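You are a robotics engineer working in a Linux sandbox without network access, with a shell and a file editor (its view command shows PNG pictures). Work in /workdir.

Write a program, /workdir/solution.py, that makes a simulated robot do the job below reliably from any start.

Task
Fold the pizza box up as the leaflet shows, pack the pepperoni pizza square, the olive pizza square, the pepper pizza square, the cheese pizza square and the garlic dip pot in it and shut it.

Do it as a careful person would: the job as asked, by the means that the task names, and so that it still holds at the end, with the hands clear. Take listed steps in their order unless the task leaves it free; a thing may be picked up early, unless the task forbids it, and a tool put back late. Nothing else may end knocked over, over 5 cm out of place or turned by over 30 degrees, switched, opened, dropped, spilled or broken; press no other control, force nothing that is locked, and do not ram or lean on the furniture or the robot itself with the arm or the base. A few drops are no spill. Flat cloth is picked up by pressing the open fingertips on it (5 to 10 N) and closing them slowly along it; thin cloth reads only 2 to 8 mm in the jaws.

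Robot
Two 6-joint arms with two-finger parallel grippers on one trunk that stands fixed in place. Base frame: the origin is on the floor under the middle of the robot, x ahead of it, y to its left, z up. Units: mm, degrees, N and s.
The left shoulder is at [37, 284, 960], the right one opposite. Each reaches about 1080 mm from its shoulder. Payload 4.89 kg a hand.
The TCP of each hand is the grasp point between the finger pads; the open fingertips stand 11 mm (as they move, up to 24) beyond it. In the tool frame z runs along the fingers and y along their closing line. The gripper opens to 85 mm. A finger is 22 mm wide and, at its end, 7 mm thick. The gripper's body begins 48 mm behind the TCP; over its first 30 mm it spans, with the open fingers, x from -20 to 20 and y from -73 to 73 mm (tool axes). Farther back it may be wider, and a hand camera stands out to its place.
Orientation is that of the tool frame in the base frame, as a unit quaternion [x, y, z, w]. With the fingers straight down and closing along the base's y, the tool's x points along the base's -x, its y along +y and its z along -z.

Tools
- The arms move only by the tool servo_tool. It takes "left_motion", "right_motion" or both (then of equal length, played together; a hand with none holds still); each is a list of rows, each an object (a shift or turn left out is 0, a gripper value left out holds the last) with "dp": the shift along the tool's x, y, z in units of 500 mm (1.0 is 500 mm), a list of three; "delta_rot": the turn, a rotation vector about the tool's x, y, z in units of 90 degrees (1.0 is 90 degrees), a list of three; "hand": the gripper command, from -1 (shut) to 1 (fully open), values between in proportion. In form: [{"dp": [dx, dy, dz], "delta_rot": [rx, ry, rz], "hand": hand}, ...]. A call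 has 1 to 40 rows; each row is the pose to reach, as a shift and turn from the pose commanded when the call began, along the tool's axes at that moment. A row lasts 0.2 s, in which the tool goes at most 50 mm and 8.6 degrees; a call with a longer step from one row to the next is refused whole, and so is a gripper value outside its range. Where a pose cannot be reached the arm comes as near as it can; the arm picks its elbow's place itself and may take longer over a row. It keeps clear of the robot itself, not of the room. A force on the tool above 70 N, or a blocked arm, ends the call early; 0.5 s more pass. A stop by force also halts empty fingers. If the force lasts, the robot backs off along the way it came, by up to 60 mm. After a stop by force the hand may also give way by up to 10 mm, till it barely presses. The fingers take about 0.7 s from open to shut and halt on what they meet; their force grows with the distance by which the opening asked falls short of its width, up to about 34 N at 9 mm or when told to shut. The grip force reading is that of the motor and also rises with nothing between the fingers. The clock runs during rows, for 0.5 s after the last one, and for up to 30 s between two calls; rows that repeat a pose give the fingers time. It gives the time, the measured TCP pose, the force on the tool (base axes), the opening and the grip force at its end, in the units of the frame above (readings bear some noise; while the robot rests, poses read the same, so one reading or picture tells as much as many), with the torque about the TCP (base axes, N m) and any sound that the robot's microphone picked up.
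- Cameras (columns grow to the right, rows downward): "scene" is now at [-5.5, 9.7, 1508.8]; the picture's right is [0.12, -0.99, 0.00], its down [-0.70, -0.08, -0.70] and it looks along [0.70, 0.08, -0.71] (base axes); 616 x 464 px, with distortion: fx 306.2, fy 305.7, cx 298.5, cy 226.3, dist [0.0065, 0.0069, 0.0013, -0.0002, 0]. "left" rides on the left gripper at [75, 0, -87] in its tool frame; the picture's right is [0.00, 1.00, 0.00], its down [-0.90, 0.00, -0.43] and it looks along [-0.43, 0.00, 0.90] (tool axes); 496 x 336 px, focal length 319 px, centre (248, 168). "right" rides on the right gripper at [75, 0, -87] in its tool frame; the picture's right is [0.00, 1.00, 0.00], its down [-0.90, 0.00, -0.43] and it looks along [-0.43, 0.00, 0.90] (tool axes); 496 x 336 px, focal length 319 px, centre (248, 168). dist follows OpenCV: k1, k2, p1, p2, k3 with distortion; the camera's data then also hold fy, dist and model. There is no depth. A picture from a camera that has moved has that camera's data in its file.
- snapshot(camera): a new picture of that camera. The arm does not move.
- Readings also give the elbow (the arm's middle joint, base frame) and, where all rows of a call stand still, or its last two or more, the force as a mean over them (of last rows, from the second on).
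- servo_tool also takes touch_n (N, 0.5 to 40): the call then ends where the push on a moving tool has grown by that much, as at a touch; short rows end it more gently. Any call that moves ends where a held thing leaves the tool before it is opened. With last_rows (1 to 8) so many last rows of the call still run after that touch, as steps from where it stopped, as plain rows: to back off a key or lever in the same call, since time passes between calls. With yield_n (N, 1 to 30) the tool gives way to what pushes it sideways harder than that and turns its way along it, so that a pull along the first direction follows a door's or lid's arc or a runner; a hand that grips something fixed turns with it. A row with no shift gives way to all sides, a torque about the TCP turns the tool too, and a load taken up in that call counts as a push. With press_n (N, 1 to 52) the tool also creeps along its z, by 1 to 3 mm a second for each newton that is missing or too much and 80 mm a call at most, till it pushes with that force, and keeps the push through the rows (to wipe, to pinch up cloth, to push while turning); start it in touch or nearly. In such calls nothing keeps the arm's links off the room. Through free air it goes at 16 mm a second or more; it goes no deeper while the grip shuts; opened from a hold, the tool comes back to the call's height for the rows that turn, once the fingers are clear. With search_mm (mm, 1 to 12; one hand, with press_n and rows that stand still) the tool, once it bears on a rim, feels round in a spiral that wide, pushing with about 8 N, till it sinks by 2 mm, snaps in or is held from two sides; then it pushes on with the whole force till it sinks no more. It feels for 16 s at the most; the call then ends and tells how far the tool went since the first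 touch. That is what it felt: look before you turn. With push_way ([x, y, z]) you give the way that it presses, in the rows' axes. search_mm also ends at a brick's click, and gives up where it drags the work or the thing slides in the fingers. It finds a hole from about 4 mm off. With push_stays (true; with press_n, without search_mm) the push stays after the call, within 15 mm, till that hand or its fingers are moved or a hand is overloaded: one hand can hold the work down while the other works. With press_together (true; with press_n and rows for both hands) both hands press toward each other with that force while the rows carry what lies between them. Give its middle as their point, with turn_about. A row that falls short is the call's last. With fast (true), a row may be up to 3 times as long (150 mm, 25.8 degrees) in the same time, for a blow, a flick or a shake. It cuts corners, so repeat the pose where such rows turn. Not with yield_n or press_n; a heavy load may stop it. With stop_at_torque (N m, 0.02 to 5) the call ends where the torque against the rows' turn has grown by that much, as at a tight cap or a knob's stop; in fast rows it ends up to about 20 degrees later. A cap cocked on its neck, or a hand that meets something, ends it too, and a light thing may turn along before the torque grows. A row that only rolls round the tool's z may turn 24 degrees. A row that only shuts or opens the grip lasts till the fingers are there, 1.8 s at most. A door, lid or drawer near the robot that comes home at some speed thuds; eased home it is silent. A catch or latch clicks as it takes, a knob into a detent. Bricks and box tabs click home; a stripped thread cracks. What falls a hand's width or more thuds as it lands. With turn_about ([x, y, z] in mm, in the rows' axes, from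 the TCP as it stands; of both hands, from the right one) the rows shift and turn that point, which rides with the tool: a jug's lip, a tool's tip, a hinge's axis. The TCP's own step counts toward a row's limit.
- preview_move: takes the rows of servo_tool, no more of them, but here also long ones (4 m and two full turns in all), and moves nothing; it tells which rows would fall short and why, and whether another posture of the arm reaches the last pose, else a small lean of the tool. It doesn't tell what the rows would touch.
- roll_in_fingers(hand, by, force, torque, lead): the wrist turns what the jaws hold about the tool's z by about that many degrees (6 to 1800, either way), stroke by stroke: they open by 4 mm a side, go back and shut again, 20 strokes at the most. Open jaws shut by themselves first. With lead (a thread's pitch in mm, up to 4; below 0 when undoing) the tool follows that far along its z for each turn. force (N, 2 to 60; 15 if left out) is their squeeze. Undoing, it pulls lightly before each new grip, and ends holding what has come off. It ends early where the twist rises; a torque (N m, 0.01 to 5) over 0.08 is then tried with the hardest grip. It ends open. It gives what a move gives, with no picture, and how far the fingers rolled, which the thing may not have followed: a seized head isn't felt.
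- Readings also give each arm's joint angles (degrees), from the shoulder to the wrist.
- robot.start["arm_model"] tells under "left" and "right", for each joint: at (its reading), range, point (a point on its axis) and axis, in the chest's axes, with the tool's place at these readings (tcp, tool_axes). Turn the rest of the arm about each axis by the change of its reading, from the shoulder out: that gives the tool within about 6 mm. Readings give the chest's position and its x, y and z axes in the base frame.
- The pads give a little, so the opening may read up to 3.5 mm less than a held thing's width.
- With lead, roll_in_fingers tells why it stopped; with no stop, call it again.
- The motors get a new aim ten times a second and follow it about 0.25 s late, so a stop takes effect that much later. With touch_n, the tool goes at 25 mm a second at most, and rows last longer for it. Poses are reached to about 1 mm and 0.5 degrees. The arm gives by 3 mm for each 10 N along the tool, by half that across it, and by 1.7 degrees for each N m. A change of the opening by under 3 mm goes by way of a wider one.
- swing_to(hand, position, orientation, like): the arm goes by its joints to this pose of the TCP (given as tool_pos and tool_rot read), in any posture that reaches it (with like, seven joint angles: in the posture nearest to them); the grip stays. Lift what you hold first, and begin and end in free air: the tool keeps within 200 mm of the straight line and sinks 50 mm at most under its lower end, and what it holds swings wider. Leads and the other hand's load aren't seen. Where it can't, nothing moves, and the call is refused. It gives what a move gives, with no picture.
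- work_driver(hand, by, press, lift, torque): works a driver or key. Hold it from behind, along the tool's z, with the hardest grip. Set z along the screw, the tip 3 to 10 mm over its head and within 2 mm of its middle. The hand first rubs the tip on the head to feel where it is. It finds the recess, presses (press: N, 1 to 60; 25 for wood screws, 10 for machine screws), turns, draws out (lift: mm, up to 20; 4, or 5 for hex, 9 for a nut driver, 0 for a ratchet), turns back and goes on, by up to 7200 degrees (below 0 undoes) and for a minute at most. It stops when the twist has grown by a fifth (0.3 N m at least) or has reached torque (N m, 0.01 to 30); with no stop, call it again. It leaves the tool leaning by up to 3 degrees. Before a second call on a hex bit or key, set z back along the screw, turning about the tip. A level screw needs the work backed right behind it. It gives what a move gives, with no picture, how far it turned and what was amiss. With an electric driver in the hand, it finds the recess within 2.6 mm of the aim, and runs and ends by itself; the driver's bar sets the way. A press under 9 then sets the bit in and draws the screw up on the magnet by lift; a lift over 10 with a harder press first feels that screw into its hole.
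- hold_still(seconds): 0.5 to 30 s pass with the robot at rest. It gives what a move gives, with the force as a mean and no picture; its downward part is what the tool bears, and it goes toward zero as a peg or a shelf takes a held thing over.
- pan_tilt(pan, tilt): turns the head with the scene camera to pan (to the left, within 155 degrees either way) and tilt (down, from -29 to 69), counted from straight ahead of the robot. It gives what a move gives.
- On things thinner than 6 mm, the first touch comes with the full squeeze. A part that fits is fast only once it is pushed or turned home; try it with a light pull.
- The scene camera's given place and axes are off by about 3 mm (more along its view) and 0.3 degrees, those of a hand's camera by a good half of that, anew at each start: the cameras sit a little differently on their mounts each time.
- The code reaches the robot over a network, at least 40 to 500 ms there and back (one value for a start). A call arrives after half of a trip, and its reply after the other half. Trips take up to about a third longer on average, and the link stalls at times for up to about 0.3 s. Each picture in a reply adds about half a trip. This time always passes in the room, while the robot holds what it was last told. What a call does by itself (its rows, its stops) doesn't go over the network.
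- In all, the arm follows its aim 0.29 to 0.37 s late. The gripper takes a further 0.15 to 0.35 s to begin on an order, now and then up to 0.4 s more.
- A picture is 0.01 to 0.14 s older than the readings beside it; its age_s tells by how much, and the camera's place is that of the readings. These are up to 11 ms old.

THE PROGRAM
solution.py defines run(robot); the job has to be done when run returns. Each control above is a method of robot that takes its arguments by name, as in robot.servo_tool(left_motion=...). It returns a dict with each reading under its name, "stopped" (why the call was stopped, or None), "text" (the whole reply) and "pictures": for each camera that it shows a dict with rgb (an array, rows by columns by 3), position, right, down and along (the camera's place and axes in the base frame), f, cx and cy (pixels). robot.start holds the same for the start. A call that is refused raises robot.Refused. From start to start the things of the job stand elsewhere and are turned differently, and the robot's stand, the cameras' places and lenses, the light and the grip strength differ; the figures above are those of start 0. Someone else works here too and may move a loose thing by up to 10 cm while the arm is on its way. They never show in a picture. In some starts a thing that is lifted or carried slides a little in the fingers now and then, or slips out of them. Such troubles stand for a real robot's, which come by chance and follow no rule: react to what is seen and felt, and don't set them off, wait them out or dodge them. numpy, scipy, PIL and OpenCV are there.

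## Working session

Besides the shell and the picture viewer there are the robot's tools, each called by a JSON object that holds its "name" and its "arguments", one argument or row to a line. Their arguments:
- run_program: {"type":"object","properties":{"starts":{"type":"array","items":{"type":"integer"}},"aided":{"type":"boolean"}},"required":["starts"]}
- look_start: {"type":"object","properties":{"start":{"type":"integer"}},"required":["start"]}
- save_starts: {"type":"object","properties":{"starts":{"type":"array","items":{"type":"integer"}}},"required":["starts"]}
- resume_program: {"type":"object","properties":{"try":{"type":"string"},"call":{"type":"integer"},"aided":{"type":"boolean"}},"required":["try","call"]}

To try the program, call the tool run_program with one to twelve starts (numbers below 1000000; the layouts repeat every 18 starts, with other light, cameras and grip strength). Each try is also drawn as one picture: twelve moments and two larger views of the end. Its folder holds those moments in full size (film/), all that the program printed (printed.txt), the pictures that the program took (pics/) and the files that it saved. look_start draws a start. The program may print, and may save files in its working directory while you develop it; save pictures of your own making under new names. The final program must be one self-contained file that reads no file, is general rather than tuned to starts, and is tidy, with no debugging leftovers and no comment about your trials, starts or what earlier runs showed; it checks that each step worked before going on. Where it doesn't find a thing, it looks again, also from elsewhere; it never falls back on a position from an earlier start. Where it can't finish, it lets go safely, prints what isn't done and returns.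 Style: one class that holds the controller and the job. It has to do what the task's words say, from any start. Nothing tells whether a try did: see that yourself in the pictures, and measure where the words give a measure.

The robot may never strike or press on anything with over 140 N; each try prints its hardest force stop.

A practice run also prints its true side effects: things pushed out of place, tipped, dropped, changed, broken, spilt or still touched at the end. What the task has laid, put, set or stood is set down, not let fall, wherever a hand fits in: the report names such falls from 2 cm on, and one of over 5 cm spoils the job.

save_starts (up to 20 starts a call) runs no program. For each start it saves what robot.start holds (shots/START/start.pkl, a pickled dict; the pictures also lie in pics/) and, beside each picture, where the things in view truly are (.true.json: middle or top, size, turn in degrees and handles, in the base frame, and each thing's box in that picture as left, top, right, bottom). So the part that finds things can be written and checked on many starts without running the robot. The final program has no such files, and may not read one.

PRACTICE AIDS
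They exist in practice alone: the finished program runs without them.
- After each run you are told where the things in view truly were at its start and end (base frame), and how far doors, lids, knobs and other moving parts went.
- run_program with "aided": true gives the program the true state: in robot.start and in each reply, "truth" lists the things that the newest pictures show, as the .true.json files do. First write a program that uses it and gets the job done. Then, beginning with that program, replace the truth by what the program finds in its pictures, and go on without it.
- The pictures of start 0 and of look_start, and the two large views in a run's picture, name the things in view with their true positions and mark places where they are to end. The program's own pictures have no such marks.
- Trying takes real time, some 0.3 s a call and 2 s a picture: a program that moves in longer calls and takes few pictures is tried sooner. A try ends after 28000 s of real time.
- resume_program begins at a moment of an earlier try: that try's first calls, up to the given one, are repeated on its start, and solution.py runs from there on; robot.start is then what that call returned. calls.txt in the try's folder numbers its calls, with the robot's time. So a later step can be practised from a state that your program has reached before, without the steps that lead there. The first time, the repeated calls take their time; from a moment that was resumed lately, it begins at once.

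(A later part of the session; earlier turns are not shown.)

{"name": "run_program", "arguments": {
  "starts": [18,22,33,35,38,46],
  "aided": true
}}

```text
start 18: the program ran to its end; ended at 131 s after 95 calls; force stops 0; side effects: none; picture: runs/037_start18/film.png
truly, at the start (base frame, mm): pizza box middle [799.0, 186.0, 741.0], turned 12.0 degrees; pepperoni pizza square middle [854.0, -198.0, 754.0], turned 90.0 degrees; pizza box inside top [798.0, 187.0, 743.0], turned 12.0 degrees; olive pizza square middle [859.0, -110.0, 754.0], turned 85.0 degrees; pepper pizza square middle [754.0, -193.0, 754.0], turned 83.0 degrees; cheese pizza square middle [759.0, -105.0, 754.0], turned 89.0 degrees; garlic dip pot middle [660.0, -144.0, 754.0], turned 87.0 degrees; pizza box left back ear middle [656.0, 284.0, 741.0], turned to 0.0 degrees (shut 90.0, open 0.0); pizza box left side middle [680.0, 161.0, 741.0], turned to 0.0 degrees (shut 90.0, open 0.0); pizza box back wall middle [774.0, 309.0, 741.0], turned to -0.0 degrees (shut 90.0, open 0.0); pizza box left lid wing middle [640.0, 408.0, 741.0], turned to 0.0 degrees (shut 90.0, open 0.0); pizza box left front ear middle [706.0, 37.0, 741.0], turned to -0.0 degrees (shut 90.0, open 0.0); pizza box lid middle [749.0, 427.0, 741.0], turned to 0.0 degrees (shut 90.0, open 0.0); pizza box front wall middle [824.0, 62.0, 741.0], turned to -0.0 degrees (shut 90.0, open 0.0); pizza box wall top middle [829.0, 36.0, 741.0], turned to 0.0 degrees (shut 90.0, open 0.0); pizza box right back ear middle [892.0, 332.0, 741.0], turned to 0.0 degrees (shut 90.0, open 0.0)
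truly, at the end (base frame, mm): pizza box middle [800.0, 187.0, 741.0], turned 12.0 degrees; pepperoni pizza square middle [854.0, -198.0, 754.0], turned 90.0 degrees; pizza box inside top [799.0, 188.0, 743.0], turned 12.0 degrees; olive pizza square middle [859.0, -110.0, 754.0], turned 85.0 degrees; pepper pizza square middle [754.0, -193.0, 754.0], turned 83.0 degrees; cheese pizza square middle [759.0, -105.0, 754.0], turned 89.0 degrees; garlic dip pot middle [660.0, -144.0, 754.0], turned 87.0 degrees; pizza box left lid wing middle [641.0, 408.0, 741.0], turned to 0.0 degrees (shut 90.0, open 0.0); pizza box left back ear middle [656.0, 285.0, 742.0], turned to 0.0 degrees (shut 90.0, open 0.0); pizza box lid middle [750.0, 428.0, 741.0], turned to 0.0 degrees (shut 90.0, open 0.0); pizza box lid flap middle [726.0, 541.0, 741.0], turned to 0.0 degrees (shut 90.0, open 0.0)
truly, parts that move: pizza box left back ear turns from 90 (shut) to 0 (open) degrees: 0 at the start, 0 to 0 on the way, 0 at the end; pizza box left side turns from 90 (shut) to 0 (open) degrees: 0 at the start, 0 to 0 on the way, 0 at the end; pizza box back wall turns from 90 (shut) to 0 (open) degrees: -0 at the start, -0 to -0 on the way, -0 at the end; pizza box left lid wing turns from 90 (shut) to 0 (open) degrees: 0 at the start, 0 to 0 on the way, 0 at the end; pizza box left front ear turns from 90 (shut) to 0 (open) degrees: -0 at the start, -0 to -0 on the way, 0 at the end; pizza box lid turns from 90 (shut) to 0 (open) degrees: 0 at the start, 0 to 0 on the way, 0 at the end; pizza box front wall turns from 90 (shut) to 0 (open) degrees: -0 at the start, -0 to -0 on the way, 0 at the end; pizza box wall top turns from 90 (shut) to 0 (open) degrees: 0 at the start, 0 to 0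 on the way, -0 at the end
33s #30 the box cannot be held down
76s #59 the box cannot be held down
118s #88 the box cannot be held down

start 22: the program ran to its end; ended at 115 s after 62 calls; force stops 0; side effects: none; picture: runs/037_start22/film.png
truly, at the start (base frame, mm): pizza box middle [733.0, 188.0, 741.0], turned -7.0 degrees; pepperoni pizza square middle [505.0, -167.0, 754.0], turned 40.0 degrees; pizza box inside top [733.0, 190.0, 743.0], turned -7.0 degrees; olive pizza square middle [576.0, -115.0, 754.0], turned 35.0 degrees; pepper pizza square middle [446.0, -87.0, 754.0], turned 33.0 degrees; cheese pizza square middle [517.0, -34.0, 754.0], turned 39.0 degrees; garlic dip pot middle [423.0, 17.0, 754.0], turned 37.0 degrees; pizza box left back ear middle [629.0, 328.0, 741.0], turned to 0.0 degrees (shut 90.0, open 0.0); pizza box left side middle [613.0, 204.0, 741.0], turned to 0.0 degrees (shut 90.0, open 0.0); baking tray middle [483.0, -63.0, 744.0], turned 37.0 degrees; pizza box inner wall middle [710.0, 10.0, 741.0], turned to 0.0 degrees (shut 90.0, open 0.0); pizza box back wall middle [748.0, 313.0, 741.0], turned to -0.0 degrees (shut 90.0, open 0.0); pizza box wall top middle [713.0, 36.0, 741.0], turned to -0.0 degrees (shut 90.0, open 0.0); pizza box left lid wing middle [654.0, 450.0, 741.0], turned to 0.0 degrees (shut 90.0, open 0.0); pizza box front wall middle [717.0, 64.0, 741.0], turned to -0.0 degrees (shut 90.0, open 0.0); pizza box left front ear middle [597.0, 77.0, 741.0], turned to 0.0 degrees (shut 90.0, open 0.0)
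truly, at the end (base frame, mm): pizza box middle [730.0, 175.0, 741.0], turned -7.0 degrees; pepperoni pizza square middle [505.0, -167.0, 754.0], turned 40.0 degrees; pizza box inside top [730.0, 176.0, 743.0], turned -7.0 degrees; olive pizza square middle [576.0, -115.0, 754.0], turned 35.0 degrees; pepper pizza square middle [446.0, -87.0, 754.0], turned 33.0 degrees; cheese pizza square middle [517.0, -34.0, 754.0], turned 39.0 degrees; garlic dip pot middle [423.0, 17.0, 754.0], turned 37.0 degrees; pizza box left lid wing middle [649.0, 436.0, 742.0], turned to 0.0 degrees (shut 90.0, open 0.0); pizza box left back ear middle [625.0, 313.0, 742.0], turned to 0.0 degrees (shut 90.0, open 0.0); pizza box left side middle [610.0, 189.0, 742.0], turned to 0.2 degrees (shut 90.0, open 0.0); pizza box lid middle [759.0, 419.0, 741.0], turned to -0.0 degrees (shut 90.0, open 0.0); pizza box back wall middle [744.0, 300.0, 741.0], turned to 0.0 degrees (shut 90.0, open 0.0)
truly, parts that move: pizza box left back ear turns from 90 (shut) to 0 (open) degrees: 0 at the start, 0 to 0 on the way, 0 at the end; pizza box left side turns from 90 (shut) to 0 (open) degrees: 0 at the start, 0 to 0.2 on the way, 0.2 at the end; pizza box inner wall turns from 90 (shut) to 0 (open) degrees: 0 at the start, 0 to 0 on the way, -0 at the end; pizza box back wall turns from 90 (shut) to 0 (open) degrees: -0 at the start, -0 to -0 on the way, 0 at the end; pizza box wall top turns from 90 (shut) to 0 (open) degrees: -0 at the start, -0 to -0 on the way, -0 at the end; pizza box left lid wing turns from 90 (shut) to 0 (open) degrees: 0 at the start, 0 to 0 on the way, 0 at the end; pizza box front wall turns from 90 (shut) to 0 (open) degrees: -0 at the start, -0 to 0.1 on the way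, 0 at the end; pizza box left front ear turns from 90 (shut) to 0 (open) degrees: 0 at the start, 0 to 0 on the way, 0 at the end
25s #19 something lies beside the edge
63s #37 something lies beside the edge
101s #55 something lies beside the edge

start 33: the program ran to its end; ended at 160 s after 95 calls; force stops 0; side effects: none; picture: runs/037_start33/film.png
truly, at the start (base frame, mm): pizza box middle [799.0, 319.0, 741.0], turned 21.0 degrees; pepperoni pizza square middle [716.0, -19.0, 754.0], turned -89.0 degrees; pizza box inside top [799.0, 320.0, 743.0], turned 21.0 degrees; olive pizza square middle [713.0, -107.0, 754.0], turned -94.0 degrees; pepper pizza square middle [816.0, -23.0, 754.0], turned -96.0 degrees; cheese pizza square middle [813.0, -111.0, 754.0], turned -90.0 degrees; garlic dip pot middle [911.0, -70.0, 754.0], turned -92.0 degrees; pizza box left side middle [687.0, 276.0, 741.0], turned to 0.0 degrees (shut 90.0, open 0.0); pizza box left back ear middle [642.0, 393.0, 741.0], turned to 0.0 degrees (shut 90.0, open 0.0); pizza box left front ear middle [733.0, 157.0, 741.0], turned to -0.0 degrees (shut 90.0, open 0.0); pizza box left lid wing middle [606.0, 512.0, 741.0], turned to 0.0 degrees (shut 90.0, open 0.0); pizza box back wall middle [754.0, 436.0, 741.0], turned to -0.0 degrees (shut 90.0, open 0.0); baking tray middle [811.0, -67.0, 744.0], turned -92.0 degrees; pizza box lid middle [711.0, 549.0, 741.0], turned to 0.0 degrees (shut 90.0, open 0.0); pizza box front wall middle [844.0, 201.0, 741.0], turned to -0.0 degrees (shut 90.0, open 0.0); pizza box wall top middle [854.0, 176.0, 741.0], turned to 0.0 degrees (shut 90.0, open 0.0)
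truly, at the end (base frame, mm): pizza box middle [794.0, 316.0, 741.0], turned 20.0 degrees; pepperoni pizza square middle [716.0, -19.0, 754.0], turned -89.0 degrees; pizza box inside top [794.0, 318.0, 743.0], turned 20.0 degrees; olive pizza square middle [713.0, -107.0, 754.0], turned -94.0 degrees; pepper pizza square middle [816.0, -23.0, 754.0], turned -96.0 degrees; cheese pizza square middle [813.0, -111.0, 754.0], turned -90.0 degrees; garlic dip pot middle [911.0, -70.0, 754.0], turned -92.0 degrees; pizza box left lid wing middle [605.0, 512.0, 742.0], turned to 0.0 degrees (shut 90.0, open 0.0); pizza box left back ear middle [638.0, 392.0, 742.0], turned to 0.0 degrees (shut 90.0, open 0.0); pizza box left side middle [681.0, 275.0, 742.0], turned to 0.0 degrees (shut 90.0, open 0.0); pizza box lid middle [710.0, 547.0, 741.0], turned to -0.0 degrees (shut 90.0, open 0.0); pizza box back wall middle [751.0, 434.0, 741.0], turned to 0.0 degrees (shut 90.0, open 0.0)
truly, parts that move: pizza box left side turns from 90 (shut) to 0 (open) degrees: 0 at the start, 0 to 0 on the way, 0 at the end; pizza box left back ear turns from 90 (shut) to 0 (open) degrees: 0 at the start, 0 to 0 on the way, 0 at the end; pizza box left front ear turns from 90 (shut) to 0 (open) degrees: -0 at the start, -0 to -0 on the way, 0 at the end; pizza box left lid wing turns from 90 (shut) to 0 (open) degrees: 0 at the start, 0 to 0 on the way, 0 at the end; pizza box back wall turns from 90 (shut) to 0 (open) degrees: -0 at the start, -0 to -0 on the way, 0 at the end; pizza box lid turns from 90 (shut) to 0 (open) degrees: 0 at the start, 0 to 0 on the way, -0 at the end; pizza box front wall turns from 90 (shut) to 0 (open) degrees: -0 at the start, -0 to -0 on the way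, 0 at the end; pizza box wall top turns from 90 (shut) to 0 (open) degrees: 0 at the start, 0 to 0 on the way, -0 at the end
41s #30 the box cannot be held down
92s #59 the box cannot be held down
144s #88 the box cannot be held down

start 35: the program ran to its end; ended at 176 s after 95 calls; force stops 0; side effects: none; picture: runs/037_start35/film.png
truly, at the start (base frame, mm): pizza box middle [779.0, 205.0, 741.0], turned -13.0 degrees; pepperoni pizza square middle [741.0, -66.0, 754.0], turned -85.0 degrees; pizza box inside top [779.0, 207.0, 743.0], turned -13.0 degrees; olive pizza square middle [745.0, -154.0, 754.0], turned -90.0 degrees; pepper pizza square middle [841.0, -62.0, 754.0], turned -92.0 degrees; cheese pizza square middle [845.0, -150.0, 754.0], turned -86.0 degrees; garlic dip pot middle [940.0, -103.0, 754.0], turned -88.0 degrees; pizza box left side middle [661.0, 232.0, 741.0], turned to -0.0 degrees (shut 90.0, open 0.0); pizza box left back ear middle [689.0, 354.0, 742.0], turned to 0.0 degrees (shut 90.0, open 0.0); pizza box back wall middle [806.0, 328.0, 741.0], turned to -0.0 degrees (shut 90.0, open 0.0); pizza box left front ear middle [634.0, 107.0, 741.0], turned to -0.0 degrees (shut 90.0, open 0.0); pizza box left lid wing middle [725.0, 473.0, 741.0], turned to 0.0 degrees (shut 90.0, open 0.0); pizza box front wall middle [752.0, 82.0, 741.0], turned to -0.0 degrees (shut 90.0, open 0.0); pizza box wall top middle [746.0, 56.0, 741.0], turned to -0.0 degrees (shut 90.0, open 0.0); pizza box lid middle [833.0, 446.0, 741.0], turned to 0.0 degrees (shut 90.0, open 0.0); pizza box right side middle [897.0, 179.0, 741.0], turned to 0.0 degrees (shut 90.0, open 0.0)
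truly, at the end (base frame, mm): pizza box middle [780.0, 206.0, 741.0], turned -13.0 degrees; pepperoni pizza square middle [741.0, -66.0, 754.0], turned -85.0 degrees; pizza box inside top [781.0, 208.0, 743.0], turned -13.0 degrees; olive pizza square middle [745.0, -154.0, 754.0], turned -90.0 degrees; pepper pizza square middle [841.0, -62.0, 754.0], turned -92.0 degrees; cheese pizza square middle [845.0, -150.0, 754.0], turned -86.0 degrees; garlic dip pot middle [940.0, -103.0, 754.0], turned -88.0 degrees; pizza box left back ear middle [690.0, 355.0, 742.0], turned to 0.0 degrees (shut 90.0, open 0.0); pizza box left lid wing middle [726.0, 474.0, 741.0], turned to 0.0 degrees (shut 90.0, open 0.0); pizza box left side middle [662.0, 232.0, 742.0], turned to 0.0 degrees (shut 90.0, open 0.0)
truly, parts that move: pizza box left side turns from 90 (shut) to 0 (open) degrees: -0 at the start, -0 to -0 on the way, 0 at the end; pizza box left back ear turns from 90 (shut) to 0 (open) degrees: 0 at the start, 0 to 0 on the way, 0 at the end; pizza box back wall turns from 90 (shut) to 0 (open) degrees: -0 at the start, -0 to -0 on the way, 0 at the end; pizza box left front ear turns from 90 (shut) to 0 (open) degrees: -0 at the start, -0 to -0 on the way, 0 at the end; pizza box left lid wing turns from 90 (shut) to 0 (open) degrees: 0 at the start, 0 to 0 on the way, 0 at the end; pizza box front wall turns from 90 (shut) to 0 (open) degrees: -0 at the start, -0 to -0 on the way, 0 at the end; pizza box wall top turns from 90 (shut) to 0 (open) degrees: -0 at the start, -0 to -0 on the way, -0 at the end; pizza box lid turns from 90 (shut) to 0 (open) degrees: 0 at the start, 0 to 0 on the way, -0 at the end
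46s #30 the box cannot be held down
102s #59 the box cannot be held down
158s #88 the box cannot be held down

start 38: the program ran to its end; ended at 148 s after 95 calls; force stops 0; side effects: none; picture: runs/037_start38/film.png
truly, at the start (base frame, mm): pizza box middle [758.0, 248.0, 741.0], turned 24.0 degrees; pepperoni pizza square middle [972.0, -151.0, 754.0], turned 102.0 degrees; pizza box inside top [758.0, 249.0, 743.0], turned 24.0 degrees; olive pizza square middle [958.0, -64.0, 754.0], turned 97.0 degrees; pepper pizza square middle [873.0, -168.0, 754.0], turned 95.0 degrees; cheese pizza square middle [859.0, -81.0, 754.0], turned 101.0 degrees; garlic dip pot middle [770.0, -140.0, 754.0], turned 99.0 degrees; pizza box left back ear middle [597.0, 313.0, 741.0], turned to 0.0 degrees (shut 90.0, open 0.0); pizza box left side middle [648.0, 199.0, 741.0], turned to 0.0 degrees (shut 90.0, open 0.0); pizza box left lid wing middle [556.0, 431.0, 741.0], turned to 0.0 degrees (shut 90.0, open 0.0); pizza box back wall middle [707.0, 363.0, 741.0], turned to -0.0 degrees (shut 90.0, open 0.0); pizza box lid middle [659.0, 473.0, 741.0], turned to 0.0 degrees (shut 90.0, open 0.0); pizza box left front ear middle [700.0, 82.0, 741.0], turned to -0.0 degrees (shut 90.0, open 0.0); pizza box right back ear middle [818.0, 411.0, 741.0], turned to 0.0 degrees (shut 90.0, open 0.0); pizza box front wall middle [809.0, 133.0, 741.0], turned to -0.0 degrees (shut 90.0, open 0.0); pizza box lid flap middle [612.0, 579.0, 741.0], turned to 0.0 degrees (shut 90.0, open 0.0)
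truly, at the end (base frame, mm): pizza box middle [760.0, 248.0, 741.0], turned 24.0 degrees; pepperoni pizza square middle [972.0, -151.0, 754.0], turned 102.0 degrees; pizza box inside top [759.0, 250.0, 743.0], turned 24.0 degrees; olive pizza square middle [958.0, -64.0, 754.0], turned 97.0 degrees; pepper pizza square middle [873.0, -168.0, 754.0], turned 95.0 degrees; cheese pizza square middle [859.0, -81.0, 754.0], turned 101.0 degrees; garlic dip pot middle [770.0, -140.0, 754.0], turned 99.0 degrees; pizza box left lid wing middle [557.0, 431.0, 741.0], turned to -0.0 degrees (shut 90.0, open 0.0); pizza box left back ear middle [599.0, 314.0, 742.0], turned to 0.0 degrees (shut 90.0, open 0.0); pizza box lid middle [659.0, 473.0, 741.0], turned to -0.0 degrees (shut 90.0, open 0.0); pizza box lid flap middle [612.0, 579.0, 741.0], turned to 0.0 degrees (shut 90.0, open 0.0); pizza box back wall middle [708.0, 363.0, 741.0], turned to 0.0 degrees (shut 90.0, open 0.0); pizza box left side middle [650.0, 199.0, 742.0], turned to 0.0 degrees (shut 90.0, open 0.0)
truly, parts that move: pizza box left back ear turns from 90 (shut) to 0 (open) degrees: 0 at the start, 0 to 0 on the way, 0 at the end; pizza box left side turns from 90 (shut) to 0 (open) degrees: 0 at the start, 0 to 0 on the way, 0 at the end; pizza box left lid wing turns from 90 (shut) to 0 (open) degrees: 0 at the start, 0 to 0 on the way, -0 at the end; pizza box back wall turns from 90 (shut) to 0 (open) degrees: -0 at the start, -0 to -0 on the way, 0 at the end; pizza box lid turns from 90 (shut) to 0 (open) degrees: 0 at the start, 0 to 0 on the way, -0 at the end; pizza box left front ear turns from 90 (shut) to 0 (open) degrees: -0 at the start, -0 to -0 on the way, 0 at the end; pizza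 box right back ear turns from 90 (shut) to 0 (open) degrees: 0 at the start, 0 to 0 on the way, 0 at the end; pizza box front wall turns from 90 (shut) to 0 (open) degrees: -0 at the start, -0 to -0 on the way, 0 at the end
36s #30 the box cannot be held down
84s #59 the box cannot be held down
132s #88 the box cannot be held down

start 46: the program ran to its end; ended at 409 s after 186 calls; force stops 0; side effects: none; picture: runs/037_start46/film.png
truly, at the start (base frame, mm): pizza box middle [717.0, 258.0, 741.0], turned 2.0 degrees; pepperoni pizza square middle [965.0, -190.0, 754.0], turned 78.0 degrees; pizza box inside top [717.0, 260.0, 743.0], turned 2.0 degrees; olive pizza square middle [987.0, -105.0, 754.0], turned 73.0 degrees; pepper pizza square middle [868.0, -165.0, 754.0], turned 71.0 degrees; cheese pizza square middle [890.0, -80.0, 754.0], turned 77.0 degrees; garlic dip pot middle [785.0, -98.0, 754.0], turned 75.0 degrees; pizza box left side middle [596.0, 254.0, 741.0], turned to 0.0 degrees (shut 90.0, open 0.0); pizza box left back ear middle [593.0, 379.0, 741.0], turned to 0.0 degrees (shut 90.0, open 0.0); pizza box back wall middle [713.0, 384.0, 741.0], turned to -0.0 degrees (shut 90.0, open 0.0); pizza box left front ear middle [601.0, 127.0, 741.0], turned to -0.0 degrees (shut 90.0, open 0.0); pizza box left lid wing middle [598.0, 504.0, 741.0], turned to 0.0 degrees (shut 90.0, open 0.0); pizza box front wall middle [721.0, 132.0, 741.0], turned to -0.0 degrees (shut 90.0, open 0.0); pizza box lid middle [709.0, 504.0, 741.0], turned to 0.0 degrees (shut 90.0, open 0.0); pizza box wall top middle [722.0, 105.0, 741.0], turned to 0.0 degrees (shut 90.0, open 0.0); pizza box right side middle [838.0, 262.0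, 741.0], turned to 0.0 degrees (shut 90.0, open 0.0)
truly, at the end (base frame, mm): pizza box middle [689.0, 258.0, 741.0], turned -1.0 degrees; pepperoni pizza square middle [965.0, -190.0, 754.0], turned 78.0 degrees; pizza box inside top [689.0, 259.0, 743.0], turned -1.0 degrees; olive pizza square middle [987.0, -105.0, 754.0], turned 73.0 degrees; pepper pizza square middle [868.0, -165.0, 754.0], turned 71.0 degrees; cheese pizza square middle [890.0, -80.0, 754.0], turned 77.0 degrees; garlic dip pot middle [785.0, -98.0, 754.0], turned 75.0 degrees; pizza box left back ear middle [617.0, 356.0, 769.0], turned to 90.9 degrees (shut 90.0, open 0.0); pizza box left lid wing middle [581.0, 509.0, 742.0], turned to 0.1 degrees (shut 90.0, open 0.0); pizza box left side middle [589.0, 259.0, 765.0], turned to 82.8 degrees (shut 90.0, open 0.0); pizza box back wall middle [691.0, 383.0, 742.0], turned to 0.0 degrees (shut 90.0, open 0.0); pizza box lid middle [692.0, 504.0, 742.0], turned to -0.0 degrees (shut 90.0, open 0.0); pizza box right back ear middle [763.0, 355.0, 769.0], turned to 89.6 degrees (shut 90.0, open 0.0); pizza box left front ear middle [617.0, 160.0, 769.0], turned to 89.5 degrees (shut 90.0, open 0.0); pizza box inner wall middle [687.0, 136.0, 805.0], turned to 56.3 degrees (shut 90.0, open 0.0); pizza box lid flap middle [694.0, 620.0, 742.0], turned to 0.0 degrees (shut 90.0, open 0.0)
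truly, parts that move: pizza box left side turns from 90 (shut) to 0 (open) degrees: 0 at the start, 0 to 146.9 on the way, 82.8 at the end; pizza box left back ear turns from 90 (shut) to 0 (open) degrees: 0 at the start, -27.9 to 166.6 on the way, 90.9 at the end; pizza box back wall turns from 90 (shut) to 0 (open) degrees: -0 at the start, -0 to 0.3 on the way, 0 at the end; pizza box left front ear turns from 90 (shut) to 0 (open) degrees: -0 at the start, -27.9 to 162.5 on the way, 89.5 at the end; pizza box left lid wing turns from 90 (shut) to 0 (open) degrees: 0 at the start, 0 to 0.1 on the way, 0.1 at the end; pizza box front wall turns from 90 (shut) to 0 (open) degrees: -0 at the start, -0.1 to 92.1 on the way, 51.1 at the end; pizza box lid turns from 90 (shut) to 0 (open) degrees: 0 at the start, -0.1 to 0 on the way, -0 at the end; pizza box wall top turns from 90 (shut) to 0 (open) degrees: 0 at the start, 0 to 33 on the way, 14.3 at the end
293s #128 the tabs did not click into their slots
349s #156 the edge is not where it was seen
395s #181 the box is not seen well enough
```

```bash
cd /workdir && ls && wc -l final.py devtail.py && cat runs/037_start18/log.txt | head -80
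```

```text
__pycache__
dev.py
devtail.py
dr.py
dry.py
e1.py
e2.py
e3.py
e4.py
f1.py
f2.py
f3.py
final.py
final_v1.py
g1.py
g2.py
geo.py
job.py
job_aided_ok.py
lay.py
layouts.pkl
mk.py
off.py
pics
runs
sheet.py
shots
show.py
solution.py
start0
t1.py
t2.py
t3.py
tv.py
v
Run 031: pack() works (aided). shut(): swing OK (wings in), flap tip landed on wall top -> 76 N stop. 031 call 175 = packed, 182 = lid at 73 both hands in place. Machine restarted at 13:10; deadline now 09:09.
Run 033: tuck() WORKS (horn to -85, left press_n 18, horn eases back); lid stays shut (L 94, BW 87.5). Whole aided pipeline OK, ~490 sim s (~20 real min). "simulator could not run" -> just retry.
Plan: drag blank (2 hands) to 118 mm from table edge (near side overhangs), yaw=table yaw, 35 mm from tray; after step 7 relocate by gripping front wall if far wing out of reach. j7 limit: camera may not point along arm plane outward (+-5 deg).
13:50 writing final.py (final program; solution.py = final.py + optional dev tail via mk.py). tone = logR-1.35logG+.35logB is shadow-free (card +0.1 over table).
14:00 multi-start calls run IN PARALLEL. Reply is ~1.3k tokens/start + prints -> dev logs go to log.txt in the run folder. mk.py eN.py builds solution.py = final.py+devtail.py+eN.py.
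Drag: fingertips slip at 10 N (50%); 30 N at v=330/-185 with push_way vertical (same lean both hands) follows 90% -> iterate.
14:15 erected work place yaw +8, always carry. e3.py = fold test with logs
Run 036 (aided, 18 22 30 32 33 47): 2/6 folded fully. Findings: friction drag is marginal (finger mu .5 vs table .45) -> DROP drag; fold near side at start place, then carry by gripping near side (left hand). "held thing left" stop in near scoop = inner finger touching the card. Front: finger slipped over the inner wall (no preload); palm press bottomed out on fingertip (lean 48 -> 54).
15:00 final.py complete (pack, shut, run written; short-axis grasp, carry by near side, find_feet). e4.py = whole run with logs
 1167 final.py
   65 devtail.py
 1232 total
STEP 0 find the blank and the tray call 0
   FIT s {'height': True} q=11.4 [802.7 186.7 730.9] 11.5 err[ 3.7 -0.  -9.1 -0.5] 
#2 4s locate:508 l tip[-64.3 248.8 198.4] e[ 2.6 -1.2 -2.1] F[-0.1  0.   0.5] w85 j-1 
#2 4s locate:508 r tip[ -55.1 -140.3  182.7] e[ 3.3 -0.2  0.4] F[ 0.5  0.4 -0.3] w85 j12 
   FIT slr  q=21.1 [803.  185.7 730.9] 12.1 err[ 3.8 -1.2 -9.1  0.1] 
#6 7s locate:508 l tip[ -3.9 316.8 202.1] e[-3.9 -0.1  1.6] F[ 0.4 -0.7 -0.1] w85 j-96 
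#6 7s locate:508 r tip[ -13.3 -201.2  180.4] e[-4.3  0.2 -0.7] F[-0.8  0.2  0.9] w85 j-83 
   FIT slr  q=34.9 [802.9 186.2 730.9] 11.4 err[ 3.9 -0.6 -9.1 -0.6] 
   FIT slrslr {'mounts': True} q=133.3 [799.7 185.2 730.9] 11.5 err[ 0.5 -0.9 -9.1 -0.5] 
   AFTER 0 err[ 0.5 -0.9 -9.1 -0.5] 
STEP 1 fold the near side up call 10
#11 10s hold:687 l tip[  0.4 318.1 200. ] e[ 0.4  1.2 -0.5] F[-0.1 -0.2 -0.1] w85 j-96 
#12 12s hold:688 r tip[-15.2 -54.9  59.7] e[ 2.8  0.1 -0.3] F[-0.  -0.6  0.6] w0 j-81 
#13 16s hold:690 r tip[-16.4 -54.7  17.7] e[ 1.6  0.3 25.7] F[0.3 0.  1.5] w0 j-81 oF[-0.7  0.6 -0.3] TOUCH
#14 16s locate:508 l tip[  0.3 317.  199. ] e[ 0.3  0.1 -1.5] F[ 0.4 -0.2 -0.4] w85 j-96 oF[-0.6  0.3  0.7] 
   FIT sl  q=27.4 [799.6 185.4 730.9] 11.5 err[ 0.5 -0.7 -9.1 -0.5] 
#17 18s rise:281 r tip[-16.5 -56.1 120.9] e[-0.1 -1.3  1.4] F[0.3 0.4 0. ] w0 j-81 oF[-0.4  0.1 -0.2] 
#18 19s hold:687 l tip[  0.1 316.7 200.3] e[ 0.1 -0.2 -0.2] F[ 0.7 -0.6  0.5] w85 j-96 
#19 21s hold:688 r tip[-20.3 -54.7  59.9] e[-2.3  0.3 -0.1] F[-0.1  0.9  0.4] w0 j-81 
#20 24s hold:690 r tip[-19.  -54.2  18.1] e[-1.   0.8 26.1] F[-0.3 -0.4  0.9] w0 j-81 oF[-0.7 -0.3 -0.3] TOUCH
#21 25s locate:508 l tip[  0.1 316.6 200.3] e[ 0.1 -0.3 -0.2] F[ 0.3 -0.1  0.5] w85 j-96 oF[1.6 0.2 0.2] 
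   FIT sl  q=27.8 [799.8 185.6 730.9] 11.5 err[ 0.7 -0.5 -9.1 -0.5] 
#24 27s rise:281 r tip[-19.1 -54.3 121. ] e[ 0.2 -0.1  1. ] F[ 0.6 -0.4 -0.3] w0 j-81 oF[0.5 0.4 0.7] 
#25 28s hold:687 l tip[ -0.2 316.5 200.3] e[-0.2 -0.4 -0.2] F[1.  0.1 0.1] w85 j-96 
#26 29s hold:688 r tip[-15.4 -54.6  59.1] e[ 2.5  0.4 -0.9] F[ 0.4 -1.   0.4] w0 j-81 
#27 32s hold:690 r tip[-17.9 -55.5  17.9] e[-0.  -0.5 25.9] F[0.2 0.4 1.9] w0 j-81 oF[ 1.1 -1.   0. ] TOUCH
#28 33s locate:508 l tip[ -0.2 316.5 200.3] e[-0.2 -0.4 -0.2] F[-0.1  0.3 -0.3] w85 j-96 oF[-0.5 -0.7  0.4] 
   FIT sl  q=28.1 [800.  185.7 730.9] 11.6 err[ 0.9 -0.5 -9.1 -0.4] 
   FAILED the box cannot be held down call 30
Could not fold the near side up: the box cannot be held down.
#31 35s let_go:1135 l tip[  0.4 316.5 271.4] e[ 0.3 -0.1  1.1] F[-0.4 -0.2  0.1] w85 j-96 oF[-0.4  0.3  0.2] 
#32 36s rise:281 l tip[  2.8 317.2 291. ] e[2.6 0.7 0.2] F[ 0.1 -0.3 -0.1] w85 j-96 oF[-0.6  0.2  0.8] 
#33 39s let_go:1137 l tip[-257.7  292.3  348.1] e[-1.   0.6 -0.5] F[ 0.5 -0.4  0.3] w85 j-18 oF[-0.4 -0.1  1. ] 
#34 41s let_go:1135 r tip[-19.3 -95.7  78.8] e[-0.9 -2.2  2.3] F[ 0.5 -0.9  0.5] w10 j-84 oF[ 0.3 -0.4 -0.1] 
#35 42s rise:281 r tip[-20.9 -92.7 199.2] e[-1.6  3.1 -0.8] F[-0.4 -0.2 -0.2] w10 j-84 oF[-0.2 -0.1  0. ] 
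#36 46s let_go:1137 r tip[-424.5 -531.4  350.1] e[ 0.5 -0.   1.7] F[-1.8  0.5 -0.4] w85 j-18 oF[-0.1  0.2  0. ] 
#37 49s locate:508 l tip[ -1.6 317.  198.7] e[-1.6  0.1 -1.8] F[-0.3  0.1  0.5] w85 j-96 
   FIT sl  q=28.8 [800.  186.  730.9] 11.6 err[ 1.  -0.2 -9.1 -0.4] 
#40 50s hold:687 l tip[ -0.9 317.8 199.8] e[-0.9  0.9 -0.7] F[ 0.5  0.4 -0.4] w85 j-96 
#41 54s hold:688 r tip[-17.5 -55.5  58.1] e[ 0.7 -0.5 -1.9] F[-0.6  0.  -0.7] w0 j-81 
#42 58s hold:690 r tip[-16.2 -54.8  17.8] e[ 1.9  0.2 25.8] F[-0.6  0.5  1.3] w0 j-81 oF[ 0.1 -0.8 -1.2] TOUCH
#43 58s locate:508 l tip[ -0.8 316.7 201.2] e[-0.8 -0.2  0.7] F[0.2 0.4 0.1] w85 j-96 oF[ 0.2 -0.1  0.4] 
   FIT sl  q=26.8 [800.  185.9 730.9] 11.5 err[ 1.  -0.3 -9.1 -0.5] 
#46 60s rise:281 r tip[-16.  -55.  117.5] e[ 0.  -0.3 -2.1] F[-0.6  0.4 -0.2] w0 j-81 oF[-0.  -1.   0.4] 
#47 61s hold:687 l tip[  0.5 317.6 200. ] e[ 0.5  0.7 -0.5] F[ 0.1 -0.8  0.4] w85 j-96 
#48 63s hold:688 r tip[-20.4 -55.2  60.9] e[-2.4 -0.2  0.9] F[0.6 0.9 0.1] w0 j-81 
#49 66s hold:690 r tip[-16.6 -55.8  18. ] e[ 1.5 -0.8 26. ] F[-0.6  0.3  1. ] w0 j-81 oF[ 0.5 -0.3  0.3] TOUCH
#50 67s locate:508 l tip[  0.3 317.5 200.1] e[ 0.3  0.6 -0.4] F[-0.3  0.1  0.2] w85 j-96 oF[-0.9  0.2  0.1] 
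   FIT sl  q=27.3 [800.6 185.9 730.9] 11.6 err[ 1.6 -0.4 -9.1 -0.4] 
#53 69s rise:281 r tip[-19.8 -54.4 118.4] e[-2.7  1.3 -1.3] F[-0.4  0.6 -0.6] w0 j-81 oF[-0.2  0.2 -0.4] 
#54 70s hold:687 l tip[  0.2 316.4 201.1] e[ 0.2 -0.5  0.6] F[0.3 0.9 0.8] w85 j-96 
#55 71s hold:688 r tip[-16.2 -55.7  61.2] e[ 1.8 -0.7  1.2] F[ 0.5 -0.5 -0.3] w0 j-81 
#56 75s hold:690 r tip[-17.4 -56.4  17.9] e[ 0.7 -1.4 25.9] F[-1.1 -0.9  2.1] w0 j-81 oF[-0.2  0.5 -0.1] TOUCH
#57 76s locate:508 l tip[  0.2 316.4 201.2] e[ 0.2 -0.5  0.7] F[0.1 0.5 0.2] w85 j-96 oF[0.9 0.5 0.2] 
   FIT sl  q=27.7 [800.5 186.1 730.9] 11.6 err[ 0.5  0.  -9.1 -0.4] 
   FAILED the box cannot be held down call 59
Could not fold the near side up: the box cannot be held down.
#60 78s let_go:1135 l tip[ -1.  317.4 270.7] e[-1.4  1.2 -0.5] F[0.2 0.8 0. ] w85 j-96 oF[ 0.3  0.5 -0.5] 
#61 79s rise:281 l tip[  0.  317.1 291.5] e[0.4 0.3 0.6] F[-0.2  0.   0.1] w85 j-96 oF[-0.1 -0.7  1.5] 
#62 82s let_go:1137 l tip[-256.6  290.4  347.4] e[ 0.3 -1.3 -1.2] F[-0.9  0.1 -0.1] w85 j-18 oF[-0.5  0.1  0.1] 
#63 84s let_go:1135 r tip[-21.1 -95.9  77. ] e[-3.  -1.5  0.5] F[ 0.2 -0.4 -1.2] w10 j-84 oF[0.3 1.1 0.4] 
#64 85s rise:281 r tip[-19.8 -94.9 200.6] e[1.2 1.  0.6] F[-0.5  0.2  0.3] w10 j-84 oF[ 0.1 -0.9 -0.9] 
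#65 89s let_go:1137 r tip[-424.7 -527.7  347.7] e[ 1.6  3.3 -0.5] F[-0.3 -0.5  0. ] w84 j-18 oF[ 0.4 -0.4 -0.6] 
#66 92s locate:508 l tip[ -1.4 315.3 199.1] e[-1.4 -1.6 -1.4] F[ 0.6 -0.3  0.2] w85 j-96 
   FIT sl  q=29.3 [800.5 186.5 730.9] 11.6 err[ 0.6  0.4 -9.1 -0.4] 
#69 93s hold:687 l tip[ -1.  317.1 200.1] e[-1.   0.1 -0.4] F[ 0.6 -0.   0.2] w85 j-96 
#70 97s hold:688 r tip[-17.8 -56.2  60.4] e[ 0.1 -1.2  0.5] F[-0.3  0.3  0. ] w0 j-81 
#71 100s hold:690 r tip[-16.8 -57.8  17.8] e[ 1.1 -2.7 25.9] F[0.3 0.6 1.6] w0 j-81 oF[-0.2 -0.1  0.1] TOUCH
#72 101s locate:508 l tip[ -1.2 316.8 200.4] e[-1.2 -0.1 -0.1] F[-0.9 -0.  -0.1] w85 j-96 oF[0.6 0.3 1. ] 
   FIT sl  q=26.5 [800.5 186.4 730.9] 11.6 err[ 0.6  0.3 -9.1 -0.4] 
#75 103s rise:281 r tip[-15.5 -56.6 121.5] e[1.3 1.2 2. ] F[-0.5 -0.1 -1.1] w0 j-81 oF[-0.3  0.6 -0.1] 
#76 104s hold:687 l tip[ -0.3 316.6 200.5] e[-0.4 -0.3  0. ] F[-0.7  0.6  0.4] w85 j-96 
#77 105s hold:688 r tip[-19.8 -55.8  59.1] e[-1.6 -0.8 -0.8] F[-0.   0.3  0. ] w0 j-82 
#78 108s hold:690 r tip[-19.7 -54.6  17.7] e[-1.6  0.4 25.7] F[-0.4 -0.   0.6] w0 j-81 oF[-0.8 -0.8 -0.3] TOUCH
#79 109s locate:508 l tip[ -0.2 316.9 201.1] e[-0.2 -0.   0.6] F[ 0.6 -0.2 -0.1] w85 j-96 oF[-0.3  1.1  0.9] 
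   FIT sl  q=27.0 [800.7 186.2 730.9] 11.6 err[ 0.7  0.1 -9.1 -0.4] 
#82 111s rise:281 r tip[-17.7 -52.5 120.3] e[2.1 1.9 0.6] F[ 0.1 -0.3 -0.5] w0 j-81 oF[-0.6 -0.7  0.7] 
#83 112s hold:687 l tip[  0.6 317.8 200.9] e[0.6 0.9 0.4] F[-1.2 -0.2  0. ] w85 j-96 
#84 114s hold:688 r tip[-18.  -54.7  59.2] e[-0.   0.3 -0.8] F[-0.2  0.9  0.8] w0 j-81 
#85 117s hold:690 r tip[-19.1 -57.5  17.9] e[-1.1 -2.5 25.9] F[-0.1  0.2  0.8] w0 j-81 oF[ 0.4 -0.6  1.3] TOUCH
```

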